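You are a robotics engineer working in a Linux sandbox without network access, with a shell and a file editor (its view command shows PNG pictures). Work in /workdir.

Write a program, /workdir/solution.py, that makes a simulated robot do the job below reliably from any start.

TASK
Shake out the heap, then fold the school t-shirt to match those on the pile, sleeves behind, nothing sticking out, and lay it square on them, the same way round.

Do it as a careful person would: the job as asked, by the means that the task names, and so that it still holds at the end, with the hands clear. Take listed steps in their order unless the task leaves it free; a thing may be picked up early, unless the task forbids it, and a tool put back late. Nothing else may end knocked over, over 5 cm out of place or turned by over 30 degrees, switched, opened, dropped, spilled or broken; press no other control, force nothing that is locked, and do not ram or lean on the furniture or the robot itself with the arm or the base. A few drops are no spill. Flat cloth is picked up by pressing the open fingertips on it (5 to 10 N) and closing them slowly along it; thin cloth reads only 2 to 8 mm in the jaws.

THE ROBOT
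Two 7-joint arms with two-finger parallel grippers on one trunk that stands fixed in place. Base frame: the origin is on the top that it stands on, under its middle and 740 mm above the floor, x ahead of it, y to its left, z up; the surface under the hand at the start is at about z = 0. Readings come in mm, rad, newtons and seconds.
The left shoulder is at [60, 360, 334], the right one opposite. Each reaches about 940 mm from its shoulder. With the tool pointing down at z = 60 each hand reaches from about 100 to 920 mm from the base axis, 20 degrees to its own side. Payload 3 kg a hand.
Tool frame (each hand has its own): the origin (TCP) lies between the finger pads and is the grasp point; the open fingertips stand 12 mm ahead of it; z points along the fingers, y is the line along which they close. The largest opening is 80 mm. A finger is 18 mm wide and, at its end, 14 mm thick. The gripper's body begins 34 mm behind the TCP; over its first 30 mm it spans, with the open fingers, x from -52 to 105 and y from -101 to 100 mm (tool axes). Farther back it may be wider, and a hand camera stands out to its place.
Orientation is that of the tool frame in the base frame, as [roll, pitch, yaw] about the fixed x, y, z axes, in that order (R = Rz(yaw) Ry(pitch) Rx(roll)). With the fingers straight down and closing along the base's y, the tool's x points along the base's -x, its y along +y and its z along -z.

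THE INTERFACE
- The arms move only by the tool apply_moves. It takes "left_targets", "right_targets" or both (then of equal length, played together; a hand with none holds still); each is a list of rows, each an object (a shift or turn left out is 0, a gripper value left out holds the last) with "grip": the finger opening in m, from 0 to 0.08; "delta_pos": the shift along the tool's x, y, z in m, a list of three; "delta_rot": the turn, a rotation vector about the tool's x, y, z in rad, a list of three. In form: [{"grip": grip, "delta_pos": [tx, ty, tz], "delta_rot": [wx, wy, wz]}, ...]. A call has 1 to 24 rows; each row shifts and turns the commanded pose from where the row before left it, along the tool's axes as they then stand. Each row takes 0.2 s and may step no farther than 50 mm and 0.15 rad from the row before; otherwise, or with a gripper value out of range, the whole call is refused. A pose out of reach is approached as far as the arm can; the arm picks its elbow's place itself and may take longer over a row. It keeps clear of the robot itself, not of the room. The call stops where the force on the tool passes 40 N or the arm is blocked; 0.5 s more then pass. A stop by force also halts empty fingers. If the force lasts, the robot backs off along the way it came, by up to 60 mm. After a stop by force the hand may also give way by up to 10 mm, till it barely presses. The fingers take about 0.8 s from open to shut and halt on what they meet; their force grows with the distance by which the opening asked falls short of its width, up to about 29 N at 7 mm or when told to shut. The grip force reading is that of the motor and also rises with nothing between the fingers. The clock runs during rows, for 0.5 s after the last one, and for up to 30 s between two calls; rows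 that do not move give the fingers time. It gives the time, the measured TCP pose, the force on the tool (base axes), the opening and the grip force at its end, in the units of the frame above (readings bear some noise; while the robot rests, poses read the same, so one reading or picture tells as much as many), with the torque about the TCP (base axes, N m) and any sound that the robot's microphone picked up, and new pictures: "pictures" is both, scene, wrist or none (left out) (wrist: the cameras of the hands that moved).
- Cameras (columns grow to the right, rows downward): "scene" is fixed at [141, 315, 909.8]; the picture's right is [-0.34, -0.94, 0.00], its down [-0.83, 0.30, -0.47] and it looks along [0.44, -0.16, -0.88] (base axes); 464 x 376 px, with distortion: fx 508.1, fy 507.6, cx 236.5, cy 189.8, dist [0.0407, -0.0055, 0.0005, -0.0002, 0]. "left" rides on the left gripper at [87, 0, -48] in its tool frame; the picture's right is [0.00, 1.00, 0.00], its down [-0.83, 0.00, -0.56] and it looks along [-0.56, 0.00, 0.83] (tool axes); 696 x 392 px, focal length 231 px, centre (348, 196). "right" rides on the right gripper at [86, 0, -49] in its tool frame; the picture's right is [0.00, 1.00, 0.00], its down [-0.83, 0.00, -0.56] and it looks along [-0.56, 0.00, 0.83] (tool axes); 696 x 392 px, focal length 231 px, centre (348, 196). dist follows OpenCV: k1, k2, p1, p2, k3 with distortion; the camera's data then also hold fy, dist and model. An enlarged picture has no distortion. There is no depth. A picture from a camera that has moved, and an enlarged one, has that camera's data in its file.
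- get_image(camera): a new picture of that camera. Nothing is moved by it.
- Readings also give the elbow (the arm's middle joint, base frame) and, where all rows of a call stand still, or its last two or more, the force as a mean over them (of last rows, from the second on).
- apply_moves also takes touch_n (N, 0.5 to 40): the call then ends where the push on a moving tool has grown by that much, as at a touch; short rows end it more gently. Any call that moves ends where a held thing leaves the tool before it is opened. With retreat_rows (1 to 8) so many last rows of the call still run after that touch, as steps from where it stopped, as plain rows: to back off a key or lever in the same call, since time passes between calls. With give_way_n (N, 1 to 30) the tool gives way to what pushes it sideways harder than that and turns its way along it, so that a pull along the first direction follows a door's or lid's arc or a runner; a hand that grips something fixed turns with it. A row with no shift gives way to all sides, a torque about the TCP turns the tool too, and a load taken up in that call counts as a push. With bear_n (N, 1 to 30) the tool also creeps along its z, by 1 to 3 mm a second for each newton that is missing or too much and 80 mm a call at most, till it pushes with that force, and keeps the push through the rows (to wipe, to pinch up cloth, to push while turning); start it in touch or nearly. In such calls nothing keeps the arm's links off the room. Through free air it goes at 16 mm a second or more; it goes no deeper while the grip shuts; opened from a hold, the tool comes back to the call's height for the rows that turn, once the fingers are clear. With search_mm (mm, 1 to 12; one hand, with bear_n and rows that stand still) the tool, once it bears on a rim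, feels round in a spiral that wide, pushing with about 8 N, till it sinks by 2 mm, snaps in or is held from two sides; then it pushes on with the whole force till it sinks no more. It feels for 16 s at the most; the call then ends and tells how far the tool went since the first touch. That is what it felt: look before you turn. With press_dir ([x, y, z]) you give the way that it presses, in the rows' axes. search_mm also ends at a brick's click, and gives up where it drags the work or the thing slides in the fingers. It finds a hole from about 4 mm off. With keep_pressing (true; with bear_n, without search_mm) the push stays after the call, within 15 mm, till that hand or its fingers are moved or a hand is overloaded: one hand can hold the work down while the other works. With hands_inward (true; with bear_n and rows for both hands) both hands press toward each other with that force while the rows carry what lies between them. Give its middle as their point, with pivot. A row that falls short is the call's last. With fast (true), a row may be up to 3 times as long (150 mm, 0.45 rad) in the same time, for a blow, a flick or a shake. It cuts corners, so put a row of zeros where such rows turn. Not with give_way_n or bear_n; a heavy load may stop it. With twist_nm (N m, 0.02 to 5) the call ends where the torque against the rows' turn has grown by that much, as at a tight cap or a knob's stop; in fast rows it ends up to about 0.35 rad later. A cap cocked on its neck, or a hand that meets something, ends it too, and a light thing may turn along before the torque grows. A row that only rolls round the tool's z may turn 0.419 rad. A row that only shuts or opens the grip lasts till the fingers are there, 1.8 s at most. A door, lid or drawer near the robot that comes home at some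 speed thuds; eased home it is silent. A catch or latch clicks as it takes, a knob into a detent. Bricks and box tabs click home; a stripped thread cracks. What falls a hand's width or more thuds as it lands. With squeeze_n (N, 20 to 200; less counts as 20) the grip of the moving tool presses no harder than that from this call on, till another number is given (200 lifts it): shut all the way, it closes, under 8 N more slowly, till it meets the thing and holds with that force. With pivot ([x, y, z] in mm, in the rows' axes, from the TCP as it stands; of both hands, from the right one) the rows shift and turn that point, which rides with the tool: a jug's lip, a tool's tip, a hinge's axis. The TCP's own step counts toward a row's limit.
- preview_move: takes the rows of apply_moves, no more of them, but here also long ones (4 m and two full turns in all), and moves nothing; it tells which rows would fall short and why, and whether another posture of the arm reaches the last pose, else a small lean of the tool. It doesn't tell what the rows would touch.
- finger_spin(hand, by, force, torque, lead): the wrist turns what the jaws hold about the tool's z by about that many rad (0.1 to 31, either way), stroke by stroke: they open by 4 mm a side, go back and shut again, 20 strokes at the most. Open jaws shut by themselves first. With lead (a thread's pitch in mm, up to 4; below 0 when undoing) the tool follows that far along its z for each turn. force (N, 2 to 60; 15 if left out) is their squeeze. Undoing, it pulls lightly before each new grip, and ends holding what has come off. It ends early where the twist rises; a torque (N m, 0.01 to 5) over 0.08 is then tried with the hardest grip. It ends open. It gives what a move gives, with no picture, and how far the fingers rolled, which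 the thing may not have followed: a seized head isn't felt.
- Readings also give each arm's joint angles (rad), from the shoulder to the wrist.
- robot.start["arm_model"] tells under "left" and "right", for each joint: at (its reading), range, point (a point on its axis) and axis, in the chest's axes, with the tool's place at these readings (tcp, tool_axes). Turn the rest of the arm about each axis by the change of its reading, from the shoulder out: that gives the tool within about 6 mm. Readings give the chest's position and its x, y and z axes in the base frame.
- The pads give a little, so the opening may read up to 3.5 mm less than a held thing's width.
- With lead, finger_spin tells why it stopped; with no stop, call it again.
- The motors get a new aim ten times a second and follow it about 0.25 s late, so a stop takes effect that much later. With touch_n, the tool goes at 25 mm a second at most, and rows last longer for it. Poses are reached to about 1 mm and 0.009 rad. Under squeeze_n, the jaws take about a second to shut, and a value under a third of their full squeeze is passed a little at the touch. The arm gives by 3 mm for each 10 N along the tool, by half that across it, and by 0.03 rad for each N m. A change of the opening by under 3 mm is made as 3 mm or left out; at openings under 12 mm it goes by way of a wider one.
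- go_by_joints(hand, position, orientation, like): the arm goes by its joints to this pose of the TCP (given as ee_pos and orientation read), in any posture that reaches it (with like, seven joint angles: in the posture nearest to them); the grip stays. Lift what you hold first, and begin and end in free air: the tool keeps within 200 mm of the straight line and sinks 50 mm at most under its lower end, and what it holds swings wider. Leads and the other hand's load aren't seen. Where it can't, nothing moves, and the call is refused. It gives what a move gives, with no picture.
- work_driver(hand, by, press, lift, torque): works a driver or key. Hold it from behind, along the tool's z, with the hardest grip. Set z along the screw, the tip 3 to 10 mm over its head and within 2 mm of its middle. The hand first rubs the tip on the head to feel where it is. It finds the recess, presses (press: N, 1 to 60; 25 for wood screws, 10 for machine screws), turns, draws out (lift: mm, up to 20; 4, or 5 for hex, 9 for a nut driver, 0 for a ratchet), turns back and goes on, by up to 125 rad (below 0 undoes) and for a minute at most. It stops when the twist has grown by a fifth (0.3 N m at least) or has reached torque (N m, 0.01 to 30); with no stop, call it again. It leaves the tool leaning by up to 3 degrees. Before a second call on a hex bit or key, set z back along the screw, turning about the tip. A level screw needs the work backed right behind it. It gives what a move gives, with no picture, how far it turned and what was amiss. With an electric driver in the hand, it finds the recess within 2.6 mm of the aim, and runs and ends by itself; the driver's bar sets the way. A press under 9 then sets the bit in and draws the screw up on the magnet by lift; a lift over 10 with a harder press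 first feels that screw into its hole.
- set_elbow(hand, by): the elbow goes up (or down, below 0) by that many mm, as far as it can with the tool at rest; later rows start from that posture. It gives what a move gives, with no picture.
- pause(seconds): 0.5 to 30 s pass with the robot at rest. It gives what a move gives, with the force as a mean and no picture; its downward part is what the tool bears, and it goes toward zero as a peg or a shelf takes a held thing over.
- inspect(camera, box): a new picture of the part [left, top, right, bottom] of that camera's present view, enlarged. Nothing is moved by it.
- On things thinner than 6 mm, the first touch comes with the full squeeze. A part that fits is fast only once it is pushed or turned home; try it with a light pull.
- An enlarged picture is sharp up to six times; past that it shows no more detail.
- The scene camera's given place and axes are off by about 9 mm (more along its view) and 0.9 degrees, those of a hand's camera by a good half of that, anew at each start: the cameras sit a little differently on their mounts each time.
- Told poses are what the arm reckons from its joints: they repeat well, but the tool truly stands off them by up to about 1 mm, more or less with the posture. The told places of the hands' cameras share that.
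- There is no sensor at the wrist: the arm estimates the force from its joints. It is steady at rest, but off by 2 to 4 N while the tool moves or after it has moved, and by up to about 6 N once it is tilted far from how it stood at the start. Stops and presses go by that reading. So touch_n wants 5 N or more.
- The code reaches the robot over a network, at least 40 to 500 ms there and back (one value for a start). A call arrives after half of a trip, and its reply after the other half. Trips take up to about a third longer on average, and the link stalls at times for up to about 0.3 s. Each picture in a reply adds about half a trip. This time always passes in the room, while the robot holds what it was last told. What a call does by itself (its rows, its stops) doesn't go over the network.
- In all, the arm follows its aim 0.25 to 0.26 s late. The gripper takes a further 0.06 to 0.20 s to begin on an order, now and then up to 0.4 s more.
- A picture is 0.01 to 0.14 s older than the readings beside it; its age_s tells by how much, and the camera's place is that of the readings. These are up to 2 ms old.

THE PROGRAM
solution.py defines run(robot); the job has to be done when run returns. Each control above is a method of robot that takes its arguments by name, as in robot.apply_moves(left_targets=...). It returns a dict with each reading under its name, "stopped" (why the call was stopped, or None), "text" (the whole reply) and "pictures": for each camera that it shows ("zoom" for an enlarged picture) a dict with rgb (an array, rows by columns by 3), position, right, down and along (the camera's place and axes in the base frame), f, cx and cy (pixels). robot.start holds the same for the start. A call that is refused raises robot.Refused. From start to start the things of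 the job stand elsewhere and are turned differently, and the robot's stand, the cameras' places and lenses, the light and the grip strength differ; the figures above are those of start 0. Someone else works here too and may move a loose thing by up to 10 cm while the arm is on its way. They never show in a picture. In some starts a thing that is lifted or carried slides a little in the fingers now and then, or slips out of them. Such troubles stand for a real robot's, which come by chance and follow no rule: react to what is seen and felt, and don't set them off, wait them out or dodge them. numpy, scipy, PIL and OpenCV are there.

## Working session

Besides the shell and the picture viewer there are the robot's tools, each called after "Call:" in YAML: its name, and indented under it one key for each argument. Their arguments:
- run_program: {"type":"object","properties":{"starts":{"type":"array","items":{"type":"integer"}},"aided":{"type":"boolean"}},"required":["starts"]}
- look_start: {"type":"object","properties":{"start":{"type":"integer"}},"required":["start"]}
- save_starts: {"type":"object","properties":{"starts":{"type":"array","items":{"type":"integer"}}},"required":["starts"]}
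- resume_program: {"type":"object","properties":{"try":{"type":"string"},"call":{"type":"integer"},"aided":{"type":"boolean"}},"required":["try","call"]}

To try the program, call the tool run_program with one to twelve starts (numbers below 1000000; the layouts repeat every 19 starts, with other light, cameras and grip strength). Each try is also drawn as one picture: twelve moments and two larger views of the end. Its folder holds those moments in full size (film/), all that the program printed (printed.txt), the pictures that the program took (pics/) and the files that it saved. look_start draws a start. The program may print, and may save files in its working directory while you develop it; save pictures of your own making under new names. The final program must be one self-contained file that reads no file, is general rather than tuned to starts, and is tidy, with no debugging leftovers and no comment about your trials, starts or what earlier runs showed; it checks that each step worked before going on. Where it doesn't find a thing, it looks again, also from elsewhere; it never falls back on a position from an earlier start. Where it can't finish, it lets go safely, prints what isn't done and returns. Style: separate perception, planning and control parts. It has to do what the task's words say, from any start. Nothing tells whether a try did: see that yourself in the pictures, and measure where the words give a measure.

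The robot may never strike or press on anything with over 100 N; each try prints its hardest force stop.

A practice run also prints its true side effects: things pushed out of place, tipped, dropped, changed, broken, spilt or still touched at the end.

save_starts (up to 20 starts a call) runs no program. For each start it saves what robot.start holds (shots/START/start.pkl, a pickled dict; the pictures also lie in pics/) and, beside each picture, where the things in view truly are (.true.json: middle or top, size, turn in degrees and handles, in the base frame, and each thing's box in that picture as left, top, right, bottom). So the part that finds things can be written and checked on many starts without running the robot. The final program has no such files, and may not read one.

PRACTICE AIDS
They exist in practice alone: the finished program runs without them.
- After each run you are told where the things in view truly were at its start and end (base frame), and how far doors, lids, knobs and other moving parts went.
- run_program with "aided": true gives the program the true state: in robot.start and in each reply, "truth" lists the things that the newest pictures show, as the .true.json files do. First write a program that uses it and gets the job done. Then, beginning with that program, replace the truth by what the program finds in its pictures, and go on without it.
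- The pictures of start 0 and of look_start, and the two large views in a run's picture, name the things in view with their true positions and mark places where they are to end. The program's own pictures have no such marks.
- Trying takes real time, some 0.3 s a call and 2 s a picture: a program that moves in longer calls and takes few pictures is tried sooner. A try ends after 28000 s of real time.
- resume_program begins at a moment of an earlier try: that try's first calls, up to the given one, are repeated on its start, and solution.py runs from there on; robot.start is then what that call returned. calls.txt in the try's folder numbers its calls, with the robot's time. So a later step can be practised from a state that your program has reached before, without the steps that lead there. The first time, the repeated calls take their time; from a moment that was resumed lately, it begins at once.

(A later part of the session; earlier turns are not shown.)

```bash
cd /workdir; sed -n '/def plan_side_fold/,/def best_place/p' tmp/src_038/f_fold.py; cat dev/rows.py dev/seq.py dev/vlib.py dev/fake.py; cat tmp/t4.py; cat tmp/t7.py; ls runs | tail -20; ls tmp | head -100
```

```text
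def plan_side_fold(room, hem, side, corner, sleeve, line):
    """Fold one side onto the back, by a point near the hem and by the sleeve.

    The line gives the fold's distance from the shirt's axis at these two points.
    """
    grips = [[(0.0, side_grip(hem, corner, side, depth=24, leeway=0.3, opening=36))], []]
    for depth in np.arange(26, max(abs(sleeve[1]) - 170, 27), 18):
        grips[1].append((0.2 * (depth - 26), side_grip(hem, sleeve, side, depth=depth, leeway=np.pi / 2, opening=36)))
    ways = [[], []]
    for choices, fold, way in zip(grips, line, ways):
        for extra, grip in choices:
            back, out = hem.local(grip.point)
            end = np.r_[hem.world([back, 2 * side * fold - out]), 25]
            rise = 0.42 * norm(end[:2] - grip.point)
            way += [(cost / 2 + extra, keys + arc(keys[2], end, rise)) for cost, keys in grip.starts()]
    return best_plan(room.choose(dict(zip(hands, ways)), 15) for hands in (HANDS, HANDS[::-1]))


def plan_half_fold(room, hem, length, wanted):
    """Turn the collar end of the strip over onto the hem end, so that the packet has the wanted length."""
    take, plans = 46.0, []
    travel = 2 * (wanted - take) + 12
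    for drag in (0, 20, 40, 65, 90):
        ways = []
        for side in SIDES:
            grip = Grip(hem.world([take - length, side * 78]), hem.angle, leeway=0.2, opening=44, height=TOUCH + 3)
            start = hem.world([take - length - drag, side * 78])
            end = np.r_[start + travel * unit(hem.angle), 34]
            ways.append([(cost + drag / 10, keys + [pose(start, 30, keys[2][3])] + arc(pose(start, 30, keys[2][3]), end, 0.42 * travel, 0.6))
                         for cost, keys in grip.starts()])
        plans += [room.choose(dict(zip(hands, ways))) for hands in (HANDS, HANDS[::-1])]
    return best_plan(plans)


def folding_place(room):
    """The frame for the hem of the flat shirt that leaves the hands most room for all three folds."""
    pinches = [("left", (0, 135)), ("right", (0, -135)), ("left", (-378, 78)), ("right", (-378, -78))]
    rated = []
    for hem in places(room, FLAT_OUTLINE, around(0.0, 0.3), pinches, count=24):
        grips = [side_grip(hem, (-HEM_GRIP, side * 156), side, depth=24, leeway=0.6) for side in SIDES]
        plans = [plan_side_fold(room, hem, side, (-20, side * 156), (-310, side * 230), (90, 90)) for side in SIDES]
        plans += [plan_half_fold(room, hem, 425, 220), plan_hang(room, grips, Frame(hem.world([-HEM_GRIP, 0]), hem.angle), 264, DROP_HEM)]
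        if all(plans):
            rated.append((min(plan[0] for plan in plans) + 0.1 * sum(plan[0] for plan in plans) - 10 * abs(hem.angle), hem))
    if not rated:
        raise Trouble("no room on the table to fold the shirt")
    return best_plan(rated)[1]


def plan_flat(room, shirt, place):
    """Lay the shirt out by its hem: face down at the folding place, or else turned so that it can be next."""
    grips = hem_grips(shirt)[::-1 if shirt.face() > 0 else 1]
    width = norm(grips[0].point - grips[1].point)
    orders = [grips] if shirt.face() else [grips, grips[::-1]]
    for back, shift in ((0, 0), (10, 0), (10, 20), (10, -20), (25, 0)):
        frame = Frame(place.world([-HEM_GRIP - back, shift]), place.angle)
        plan = best_plan(plan_hang(room, pair, frame, width, DROP_HEM) for pair in orders)
        if plan:
            return plan[1], frame
    target = Frame(place.world([-HEM_GRIP, 0]), place.angle)
    angles = [(10 * abs(offset), place.angle + side * (np.pi / 2 + offset)) for side in SIDES for offset in (-0.3, -0.15, 0)]
    for frame in places(room, FLAT_OUTLINE, angles, [(hand, (0, side * 135)) for hand in HANDS for side in SIDES], count=30):
        for order in SIDES:
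            laid = [side_grip(frame, (0, side * 156), side, depth=24, leeway=0.6) for side in SIDES][::order]
            plan = plan_hang(room, grips[::order], frame, width, DROP_HEM)
            if plan and plan_hang(room, laid, target, width, DROP_HEM):
                return plan[1], frame
    return None


def tow_path(start, goal, hold, handles):
    """The way of the grip, and the packet's heading along it, from one frame of the packet to another.

    The packet trails like a cart, so the way follows from a smooth curve for its pivot.
    """
    trail = heading([-8, 0] - hold)
    ends = [frame.world(hold + TRAIL_LENGTH * unit(trail)) for frame in (start, goal)]
    pulls = [-norm(ends[1] - ends[0]) * h * unit(frame.angle + trail) for frame, h in zip((start, goal), handles)]
    control = np.array([ends[0], ends[0] + pulls[0], ends[1] - pulls[1], ends[1]])
    t = np.linspace(0, 1, 25)[:, None]
    pivot = np.hstack([(1 - t) ** 3, 3 * t * (1 - t) ** 2, 3 * t * t * (1 - t), t ** 3]) @ control
    behind = np.unwrap(heading(-np.hstack([(1 - t) ** 2, 2 * t * (1 - t), t * t]) @ np.diff(control, axis=0)))
    way = pivot - TRAIL_LENGTH * unit(behind)
    steering = np.abs(wrap(heading(-np.diff(way, axis=0)) - behind[1:]))
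    return way, behind - behind[0] + start.angle, (steering * np.linspace(0.75, 1, len(steering))).max()


def plan_tow(room, packet):
    """Take the packet by a side edge near its fold, and draw it over the table and up onto the pile."""
    side = np.sign(packet.frame.local(room.pile.frame.origin)[1])
    edge = np.array([50 - packet.size[0] / 2, side * packet.size[1] / 2])
    grip = side_grip(packet.frame, edge, side, depth=30, leeway=0.2, opening=56, height=TOUCH + 8)
    hold = packet.frame.local(grip.point)
    ways = [tow_path(packet.frame, room.pile.frame, hold + [0, side * 2], handles)
            for handles in itertools.product((0.15, 0.22, 0.33, 0.45), (0.33, 0.45, 0.6))]
    options = []
    for way, angles, steering in sorted(ways, key=lambda way: way[2])[:4]:
        to_go = np.r_[np.cumsum(norm(np.diff(way, axis=0))[::-1])[::-1], 0]
        heights = np.minimum(np.interp(room.pile.distance(way), [20, 115], [PILE_TOP + 75, 34]),
                             np.interp(to_go, [0, 70], [PILE_TOP + 27, PILE_TOP + 75]))
        for cost, keys in grip.starts():
            towed = [pose(point, z, keys[2][3] + angle - angles[0]) for point, z, angle in zip(way, heights, angles)]
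            options.append((cost + 40 * steering, keys + towed + [risen(towed[-1])]))
    return best_plan(room.choose({hand: options}) for hand in HANDS)
exec(open('/workdir/dev/vlib.py').read())
run,scale,n=sys.argv[1],float(sys.argv[2]),int(sys.argv[3]); ims=[]
for k in sys.argv[4:]:
    k,_,first=k.partition(':'); row=[]
    for f in sorted(glob.glob(f'/workdir/runs/{run}_start{k}/v*.pkl')):
        p=getv(f)
        if int(p.name[-2:])<int(first or 2) or (p.d.get('kind')!='look' and p.d['steps'][-1:]!=['stack']): continue
        im=drawv(p,1.35) if p.d.get('kind')=='look' else show(p.rgb*1.35)
        im=im[100:-100,70:-70] if im.shape[0]>700 else im[20:-20]
        im=np.ascontiguousarray(im); cv2.putText(im,p.name[4:]+' '+(p.d['steps'] or [''])[-1][:5],(5,48),0,1.7,(0,0,0),8); cv2.putText(im,p.name[4:]+' '+(p.d['steps'] or [''])[-1][:5],(5,48),0,1.7,(255,255,255),3); row.append(im)
    row+=[row[0]*0]*(-len(row)%n); ims+=row
sheet(ims,n,scale)
exec(open('/workdir/dev/vlib.py').read())
cols,scale=int(sys.argv[1]),float(sys.argv[2]); ims=[]
for pat in sys.argv[3:]:
    for f in sorted(glob.glob(f'/workdir/runs/{pat}.pkl')):
        p=getv(f); im=drawv(p,1.35) if p.d.get('kind')=='look' else show(p.rgb*1.35)
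        n=im.shape[0]; 
        if n>700: im=im[90:-90,50:-50]
        else: im=im[10:-10]
        im=np.ascontiguousarray(im); cv2.putText(im,p.name[4:]+' '+(p.d['steps'] or [''])[-1],(5,32),0,1.2,(255,255,255),3); ims.append(im)
sheet(ims,cols,scale)
exec(open('/workdir/dev/util.py').read()); exec(source())
def getv(f):
    d=pickle.load(open(f,'rb')); n=d['rgb'].shape[0]
    p=Patch(Map(Frame(d['origin'],0.0),d['half'],d['step']),d['rgb'].astype('f4'),np.unpackbits(d['mask'])[:n*n].reshape(n,n).astype(bool),True)
    p.d=d; p.C=np.array(d['truth']['shirt']['own_corners'],float) if 'shirt' in d.get('truth',{}) else None; p.name=f.split('runs/')[-1].replace('_start','_').replace('.pkl',''); return p
def drawv(p,gain=1.4,crop=(60,60)):
    im=show(p.rgb*gain)
    if p.C is not None:
        for k,c in enumerate(p.C):
            q=px(p.plan,c[:2]); cv2.circle(im,tuple(map(int,q)),5,(0,0,255),-1); cv2.putText(im,['H0','H1','S2','S3'][k],(int(q[0])+8,int(q[1])),0,0.7,(0,255,255),2)
    return im
def trim(im,p,a=(110,60),text=''):
    im=np.ascontiguousarray(im[a[0]:-a[0],a[1]:-a[1]]); cv2.putText(im,p.name+' '+text,(5,22),0,0.75,(255,255,255),2); return im
def roomof(p,k=16):
    st=pickle.load(open(f'/workdir/shots/{k}/start.pkl','rb')); room=Room({h:Arm(st,h) for h in HANDS}); r=p.d['room']
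    room.table=Box(Frame(r[0],r[1]),r[2]); room.pile=Box(Frame(r[3],r[4]),r[5]); return room
# kinematic stand-in for offline checks of planning and control
class Fake:
    class Refused(Exception): pass
    def __init__(s,k=16):
        s.start=pickle.load(open(f'/workdir/shots/{k}/start.pkl','rb')); s.r=dict(s.start); s.r['text']=''; s.A={h:Arm(s.start,h) for h in HANDS}
    def apply_moves(s,**kw):
        r=dict(s.r)
        for h in HANDS:
            rows=kw.get(h+'_targets')
            if rows is None: continue
            assert 1<=len(rows)<=24
            p=np.array(r[h+'_ee_pos'],float); R=Rotation.from_euler('xyz',r[h+'_orientation']).as_matrix(); m=3 if kw.get('fast') else 1
            for row in rows:
                d=np.array(row.get('delta_pos',[0,0,0])); w=np.array(row.get('delta_rot',[0,0,0.])); assert norm(d)<=.05*m and norm(w)<=.15*m,(d,w)
                p=p+R@d*1000; R=R@Rotation.from_rotvec(w).as_matrix()
                if 'grip' in row: r[h+'_grip_width']=max(3,row['grip']*1000)
            r[h+'_ee_pos']=list(p); r[h+'_orientation']=list(Rotation.from_matrix(R).as_euler('xyz')); r[h+'_joint angles']=[0]*7
        r['time']+=0.5+0.2*max(len(kw.get(h+'_targets',[])) for h in HANDS); s.r=r; return r
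exec(open('/workdir/dev/vlib.py').read())
import re,sys
def getroom(k):
    return roomof(getv(f'/workdir/runs/038_start{k}/v01.pkl'),k)
if __name__=='__main__':
  for k in map(int,sys.argv[1:]) if sys.argv[1:] else (0,2,3,4,5,6,7,8,9,10,12,13):
    room=getroom(k); t=time.time()
    try: R,P=working_places(room)
    except Trouble as e: print(k,e); continue
    out=f"{k} rim {room.table.corners()[:,0].max():.0f} rough {R.origin} {R.angle:.2f} place {P.origin} {P.angle:.2f} free {room.free(P.world(FLAT_SHIRT)).min():.0f} t{time.time()-t:.1f}"
    S=Shirt(None,P,314)
    sf=[plan_side_fold(room,S,s,(90,90)) for s in SIDES]; hf=plan_half_fold(room,P,425,220)
    sh=plan_by_shoulders(room,Shirt(None,R,314),P); sh2=plan_by_shoulders(room,S,P)
    out+=f" folds {[round(x[0]) for x in sf+[hf,sh]]} {sh2 and round(sh2[0])} half {hf[1]['left'][3][:2]}->{hf[1]['left'][-2][:2]}"
    end=(hf[1]['left'][-2][:2]+hf[1]['right'][-2][:2])/2
    tw=plan_tow(room,Box(Frame(end+unit(P.angle)*(55-110),P.angle),np.array([220,190.])))
    out+=f" tow {tw and (round(tw[0]),list(tw[1]),room.arms[list(tw[1])[0]].eased(list(tw[1].values())[0][-2]))}"
    print(out.replace('array','').replace('np.float64',''),flush=True)
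exec(open('/workdir/dev/vlib.py').read())
class R: pass
for f in sorted(glob.glob('/workdir/runs/038_start*/v0[2-9].pkl'))[int(sys.argv[1])::2]:
    p=getv(f); k=int(p.name.split('_')[1].split('/')[0])
    if k not in (2,3,4,9,12,13): continue
    room=roomof(p,k); s=find_shirt(p)
    job=Job.__new__(Job); job.room=room; job.steps=['x']; job.size=np.array([223,187.]); job.dice=np.random.default_rng(0)
    job.rough=Frame(np.array([590.,20]),0.); job.place=Frame(np.array([590.,45]),0.)
    out=[]
    job.spread=job.lay_flat=lambda *a: None; job.shake_out=lambda p,c: job.steps.append(f'shake{len(c)}')
    t=time.time()
    if s and s.face()<0 and s.is_flat(0) and job.can_fold(s): job.steps.append('FOLD')
    else: job.open_out(p,s)
    print(p.name,round(p.area),s and (round(s.width),round(s.length),s.face(),s.shows_shoulders(),s.is_flat(0)),job.steps[-1],round(time.time()-t,1))
038_start2
038_start3
038_start4
038_start5
038_start6
038_start7
038_start8
038_start9
039_start0
039_start10
039_start12
039_start13
039_start2
039_start3
039_start4
039_start5
039_start6
039_start7
039_start8
039_start9
m.png
m1.png
m2.png
m3.png
m_left.png
m_right.png
o1
o2
piles.pkl
src_038
src_old1
t.py
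t10.py
t11.py
t2.py
t3.py
t4.py
t5.py
t6.py
t7.py
t8.py
t9.py
top.txt
var0
var1
var10
var11
var2
var3
var4
var5
var6
var7
var8
var9
```

```bash
cd /workdir; python3 dev/rows.py 039 0.3 10 0 3 5 6 8 9 12 2>&1 | tail -3; grep -c . runs/039_start0/log.txt; sed -n 1,90p runs/039_start0/log.txt | cut -c1-220
```

```text
228
#1 apply  t=3/3 l:[398 237 540] F[2 2 0] w80.0 q r:[ 398 -237  540] F[ 0 -1  1] w80.0 q 
#4 apply  t=6/11 l:[383 516 540] F[ 2 -2  0] w80.0 q r:[ 385 -516  541] F[-2 -2  0] w80.0 q 
#7 apply  t=11/31 l:[351 605 421] F[ 1  0 -1] w80.0 q r:[ 398 -497  251] F[-2 -1  0] w80.0 q 
#9 apply  t=14/45 l:[352 605 419] F[ 1  0 -1] w80.0 q r:[ 443 -336  390] F[ 0 -2  1] w80.0 q 
#11 apply  t=18/50 l:[350 605 421] F[ 1  1 -2] w80.0 q r:[ 370 -487  440] F[-1  0  0] w80.0 q 
#13 apply  t=21/54 l:[351 605 420] F[1 0 1] w80.0 q r:[ 318 -644  401] F[0 2 3] w80.0 q 
#15 apply  t=24/59 l:[351 605 420] F[ 0 -1  1] w80.0 q r:[ 471 -530  420] F[-3 -2  1] w80.0 q 
#17 apply  t=30/65 l:[351 605 420] F[ 0 -1 -1] w80.0 q r:[ 351 -480  440] F[-1 -1  1] w80.0 q 
LOOK v00 look_at_pile(45.0,) call 19 t=30 after [] area 36524
   shirt [[473.0, 358.0, 1.0], [543.0, 336.0, 1.0], [553.0, 220.0, 1.0], [528.0, 423.0, 1.0]] neck [615.0, 276.0, 5.0] open 0.21 top 111.0 c [548.0, 330.0, 32.0] [('top', [316.0, -461.0], None), ('low', [315.0, -463.0], 
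   PACKET [ 312.9 -459. ] -8.5 [213.5 177.4] excess 4 disc [-13.2   1.6] fill 0.96 False
   working_places 8.3s [(array([621.7,  -0. ]), np.float64(0.0)), (array([591.7,  -0. ]), np.float64(0.0))]
#20 apply  t=38/82 l:[582 336 440] F[-1  0 -1] w80.0 q r:[ 350 -605  420] F[ 0 -1  1] w80.0 q 
LOOK v01 look(6,) call 22 t=38 after [] area 29300
   shirt [[473.0, 358.0, 1.0], [543.0, 336.0, 1.0], [553.0, 220.0, 1.0], [528.0, 423.0, 1.0]] neck [615.0, 276.0, 5.0] open 0.21 top 111.0 c [548.0, 330.0, 32.0] [('top', [316.0, -461.0], None), ('low', [315.0, -463.0], 
#23 apply  t=46/92 l:[351 606 422] F[ 2  0 -1] w80.0 q r:[540 207 260] F[ 1 -1  1] w40.0 q 
#24 apply  t=48/94 l:[350 606 422] F[ 1  0 -1] w80.0 q r:[541 206 129] F[-2  0  0] w40.0 q 
#25 apply  t=49/99 r:[537 207  20] F[0 0 2] w40.0 q 
#26 apply ['bear_n'] t=52/126 r:[545 225  15] F[ 0 -2  6] w2.2 q 
#27 apply  t=56/154 r:[400 141 567] F[ 0 -1 -1] w2.2 q 
#28 apply ['fast'] t=59/171 r:[400 142 569] F[ 0 -1  1] w2.2 q 
#29 apply  t=61/179 r:[400 279 549] F[0 0 1] w1.9 q 
#30 apply  t=66/217 r:[ 399 -271   28] F[ 0 -1  2] w1.9 q 
#31 apply  t=67/231 r:[ 399 -270   28] F[0 0 1] w35.8 q 
#32 apply  t=69/244 r:[ 400 -270  130] F[ 0 -1  1] w35.8 q 
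#33 apply  t=72/248 l:[351 606 419] F[ 1 -1  0] w80.0 q r:[429  35 438] F[1 0 0] w79.7 q 
LOOK v02 look(6,) call 35 t=72 after ['shake'] area 47864
   shirt [[352.0, 205.0, 2.0], [377.0, 29.0, 2.0], [409.0, -267.0, 1.0], [445.0, 183.0, 1.0]] neck [395.0, -48.0, 4.0] open 0.35 top 57.0 c [428.0, 3.0, 14.0] [('top', [316.0, -461.0], None), ('low', [315.0, -463.0], Non
   plan_spread 0.1s (array([577.1,   0. ]), np.float64(0.0))
   STEP ends [577.1   0. ] 0.0 {'left': array([369.6, 192.7,  15. ,   0.7,   0. ]), 'right': array([ 414.2, -243.9,   15. ,    3. ,    0. ])}
#36 apply  t=79/257 l:[358 209 130] F[0 1 2] w40.0 q[-0.4 -0.3  1.   2.9  0.6  0.5  0.7] r:[ 413 -262  129] F[0 0 1] w39.7 q 
#37 apply  t=82/262 l:[357 208  20] F[0 0 0] w40.0 q r:[ 412 -264   22] F[-1  0  1] w39.7 q 
#38 apply ['bear_n'] t=84/281 l:[369 193  15] F[-2  3  6] w2.6 q r:[ 415 -245   17] F[-1 -4  7] w3.8 q 
#39 apply  t=89/313 l:[310 218 443] F[0 0 0] w2.6 q r:[ 310 -218  444] F[-2  0  1] w3.8 q 
#40 apply ['touch_n'] t=92/330 l:[310 265 444] F[ 0 -2  0] w2.9 q r:[ 310 -265  444] F[0 0 2] w3.8 q stopped in row 4 (left hand): the force on the tool changed by as much as was asked; the commanded pose now lies on the
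#41 apply  t=94/340 l:[152 251 420] F[2 0 0] w2.9 q r:[ 152 -251  420] F[0 1 1] w3.8 q 
#42 apply  t=98/363 l:[575 250  21] F[-1  1  0] w2.6 q r:[ 576 -251   22] F[-1 -1  1] w3.8 q 
#43 apply  t=100/370 l:[575 250  21] F[-1  2  0] w35.8 q r:[ 576 -251   23] F[-2 -2  1] w35.8 q 
#44 apply  t=101/381 l:[574 250 130] F[0 0 0] w35.8 q r:[ 576 -251  130] F[-2 -1  2] w35.8 q 
#45 apply  t=106/387 l:[351 604 422] F[0 0 0] w80.0 q r:[427  30 440] F[ 0 -2  1] w80.0 q 
LOOK v03 look(6,) call 47 t=106 after ['ends'] area 90748
   shirt [[576.0, 250.0, 12.0], [396.0, 30.0, 18.0], [582.0, -246.0, 7.0], [334.0, 122.0, 1.0]] neck [373.0, -125.0, 3.0] open 0.62 top 24.0 c [490.0, -2.0, 6.0] [('top', [316.0, -461.0], None), ('low', [315.0, -463.0], 
   plan_spread 0.1s (array([577.1,   0. ]), np.float64(0.0))
   STEP sleeves [577.1   0. ] 0.0 {'left': array([348.7, 119.7,  15. ,   0.7,   0. ]), 'right': array([ 571.5, -230.8,   15. ,    0.7,    0. ])}
#48 apply  t=113/393 l:[335 135 130] F[0 0 0] w40.0 q[-0.6 -0.8  1.5  2.8  1.2  0.9  0.6] r:[ 586 -245  130] F[-1 -2  0] w40.0 q 
#49 apply  t=114/396 l:[336 134  20] F[ 0 -1  0] w40.0 q[-1.1 -0.8  2.1  2.7  1.5  0.7  0.4] r:[ 584 -246   21] F[ 1 -2  0] w40.0 q 
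#50 apply ['bear_n'] t=117/410 l:[349 120  15] F[-1  2  6] w2.6 q[-1.1 -0.8  2.1  2.6  1.5  0.7  0.4] r:[ 573 -232   16] F[ 2 -2  6] w4.5 q 
#51 apply  t=120/436 l:[308 206 444] F[-1  0 -1] w2.6 q r:[ 307 -205  442] F[-1 -1  0] w4.2 q 
#52 apply ['touch_n'] t=124/451 l:[308 256 443] F[ 0 -5  0] w2.9 q r:[ 307 -255  443] F[1 0 2] w3.8 q stopped in row 3 (left hand): the force on the tool changed by as much as was asked; the commanded pose now lies on th
#53 apply  t=126/459 l:[152 244 421] F[ 2 -2  0] w2.6 q r:[ 152 -242  419] F[0 1 0] w3.5 q 
#54 apply  t=130/480 l:[573 241  20] F[-1 -1  0] w2.6 q r:[ 574 -242   21] F[-2  0  2] w3.5 q 
#55 apply  t=131/488 l:[573 241  20] F[ 0 -1 -1] w35.5 q r:[ 574 -243   22] F[-1 -2  1] w35.5 q 
#56 apply  t=133/494 l:[572 241 130] F[-1  1  0] w35.5 q r:[ 575 -242  130] F[ 0 -4  0] w35.5 q 
#57 apply  t=137/497 l:[351 604 421] F[ 0 -1  0] w79.7 q r:[425  30 439] F[0 0 1] w79.7 q 
LOOK v04 look(6,) call 59 t=137 after ['sleeves'] area 101416
   shirt [[299.0, 152.0, 4.0], [295.0, -159.0, 12.0], [575.0, -241.0, 8.0], [566.0, 210.0, 2.0]] neck [481.0, -26.0, 6.0] open 0.69 top 26.0 c [489.0, -20.0, 6.0] [('top', [316.0, -461.0], None), ('low', [315.0, -463.0],
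   SHIRT hem [294.7  -6.2] 3.12 w 313 L 303 face 0 flat False corners [9, 2] neck 0 sleeves [-294.3  240.2] [-275.6 -238.4]
   STEP hem [601.7  -0. ] 0.0 {'left': array([321. , 128.5,  15. ,   3.9,   0. ]), 'right': array([ 319.5, -135.5,   15. ,    8.6,    0. ])}
#60 apply  t=145/505 l:[313 149 370] F[0 0 0] w39.7 q r:[ 307 -146  372] F[-1  0  1] w39.7 q 
#61 apply  t=147/507 l:[308 143 129] F[-1  2  1] w39.7 q r:[ 305 -150  131] F[ 1 -1  1] w39.7 q 
#62 apply  t=150/514 l:[306 143  20] F[-1  0  0] w39.7 q r:[ 306 -150   20] F[-2 -2  0] w39.7 q 
#63 apply ['bear_n'] t=152/529 l:[320 129  15] F[-1  1 11] w2.6 q r:[ 320 -136   15] F[-2 -2  6] w3.2 q 
#64 apply  t=157/551 l:[305 132 484] F[ 0  0 -2] w2.6 q r:[ 305 -130  483] F[1 1 0] w3.2 q 
#65 apply  t=159/563 l:[136 131 460] F[1 1 0] w2.6 q r:[ 138 -132  461] F[-2 -3 -2] w3.2 q 
#66 apply  t=163/591 l:[603 132  24] F[-1  0  1] w2.6 q r:[ 601 -136   24] F[ 1 -1  3] w3.2 q 
#67 apply  t=165/600 l:[603 132  24] F[0 0 1] w35.5 q r:[ 601 -136   24] F[ 2 -1  3] w36.2 q 
#68 apply  t=166/606 l:[603 133 130] F[ 1 -1  1] w35.5 q r:[ 601 -136  129] F[ 0 -2 -1] w36.2 q 
#69 apply  t=172/611 l:[438 550 408] F[0 0 0] w80.0 q r:[487  -1 426] F[ 0 -1  1] w79.7 q[ 1.5  0.4 -1.   1.5  0.3  1.8 -0.6] 
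#70 apply  t=174/612 l:[351 606 418] F[1 0 0] w80.0 q r:[451  27 442] F[-3 -2  1] w79.7 q[ 1.6  0.5 -1.1  1.3  0.3  2.  -0.3] 
LOOK v05 look(6,) call 72 t=174 after ['hem'] area 126624
   shirt [[600.0, 143.0, 20.0], [594.0, -140.0, 24.0], [351.0, -221.0, 14.0], [295.0, 194.0, 1.0]] neck [216.0, -45.0, 2.0] open 0.85 top 34.0 c [414.0, -23.0, 6.0] [('top', [316.0, -461.0], None), ('low', [315.0, -463.0
   SHIRT hem [608.3  -4. ] 0.06 w 316 L 401 face -1 flat False corners [2, 7] neck -12 sleeves [-295.2  231.6] [-274.8 -211.1]
   STEP shoulders [216.6  -0. ] 3.14 {'right': array([ 335.6, -175.5,   15. ,    1.9,    0. ]), 'left': array([276.4, 105.4,  15. ,  -1.8,   0. ])}
#73 go_by ['hand'] t=179/618 r:[452  27 443] F[ 0 -1  0] w79.7 q 
#74 apply  t=185/621 l:[258 109 176] F[1 0 1] w40.0 q[ 0.  -0.7  1.1  2.9  0.9  0.8 -1.5] r:[ 316 -182  175] F[ 0 -1  0] w39.7 q 
#75 apply  t=187/623 l:[257 108 131] F[2 1 0] w40.0 q[-0.1 -0.5  1.3  2.9  0.9  0.7 -1.5] r:[ 315 -183  130] F[ 0 -2  0] w39.7 q 
#76 apply  t=188/626 l:[257 111  21] F[1 2 1] w40.0 q[-1.1 -0.5  2.3  2.8  1.5  0.4 -2. ] r:[ 317 -183   22] F[ 0 -2 -1] w39.7 q 
#77 apply ['bear_n'] t=191/643 l:[277 106  15] F[-2  1  6] w2.6 q[-1.1 -0.6  2.3  2.7  1.5  0.4 -2. ] r:[ 336 -175   17] F[-3 -1  7] w4.2 q 
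#78 apply  t=195/669 l:[498 144 458] F[-2 -1  0] w2.6 q r:[ 498 -143  458] F[ 0  0 -1] w3.8 q 
#79 apply  t=196/680 l:[656 142 435] F[1 0 0] w2.6 q[-0.4  0.4  0.9  1.5 -0.3  1.4 -1.5] r:[ 656 -145  435] F[ 1 -2 -1] w3.8 q 
#80 apply  t=202/712 l:[216 144  23] F[2 0 1] w2.6 q[-1.4 -0.3  2.7  2.9  1.2  0.2 -1.9] r:[ 218 -145   22] F[ 0 -2  2] w3.8 q 
#81 apply  t=203/722 l:[216 144  23] F[2 0 0] w36.5 q[-1.4 -0.3  2.7  2.9  1.2  0.2 -1.9] r:[ 218 -145   22] F[ 0 -2 -1] w35.8 q 
#82 apply  t=206/731 l:[216 144 130] F[1 0 0] w36.5 q[ 0.  -0.5  1.1  2.9  0.6  0.8 -1.5] r:[ 218 -145  130] F[ 2 -3  0] w35.8 q 
#83 apply  t=207/732 l:[216 144 180] F[ 0  1 -1] w36.5 q[ 0.1 -0.7  0.9  2.9  0.6  1.1 -1.5] 
#84 go_by ['hand'] t=209/735 l:[216 143 180] F[1 1 2] w36.5 q 
#85 apply  t=216/741 l:[381 524 415] F[1 0 0] w80.0 q r:[392   7 432] F[ 0 -2  1] w80.0 q 
#86 apply  t=217/742 l:[349 605 422] F[ 0 -2  0] w80.0 q r:[423  29 441] F[ 1 -2  1] w80.0 q 
LOOK v06 look(6,) call 88 t=217 after ['shoulders'] area 126486
   shirt [[586.0, 105.0, 12.0], [535.0, -195.0, 4.0], [222.0, -194.0, 14.0], [260.0, 227.0, 7.0]] neck [188.0, -15.0, 2.0] open 0.85 top 31.0 c [348.0, -13.0, 6.0] [('top', [316.0, -461.0], None), ('low', [315.0, -463.0]
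   SHIRT hem [562.9 -41.7] -0.17 w 315 L 397 face -1 flat False corners [5, 9] neck 0 sleeves [-338.2  224.4] [-325.8 -216.9]
```

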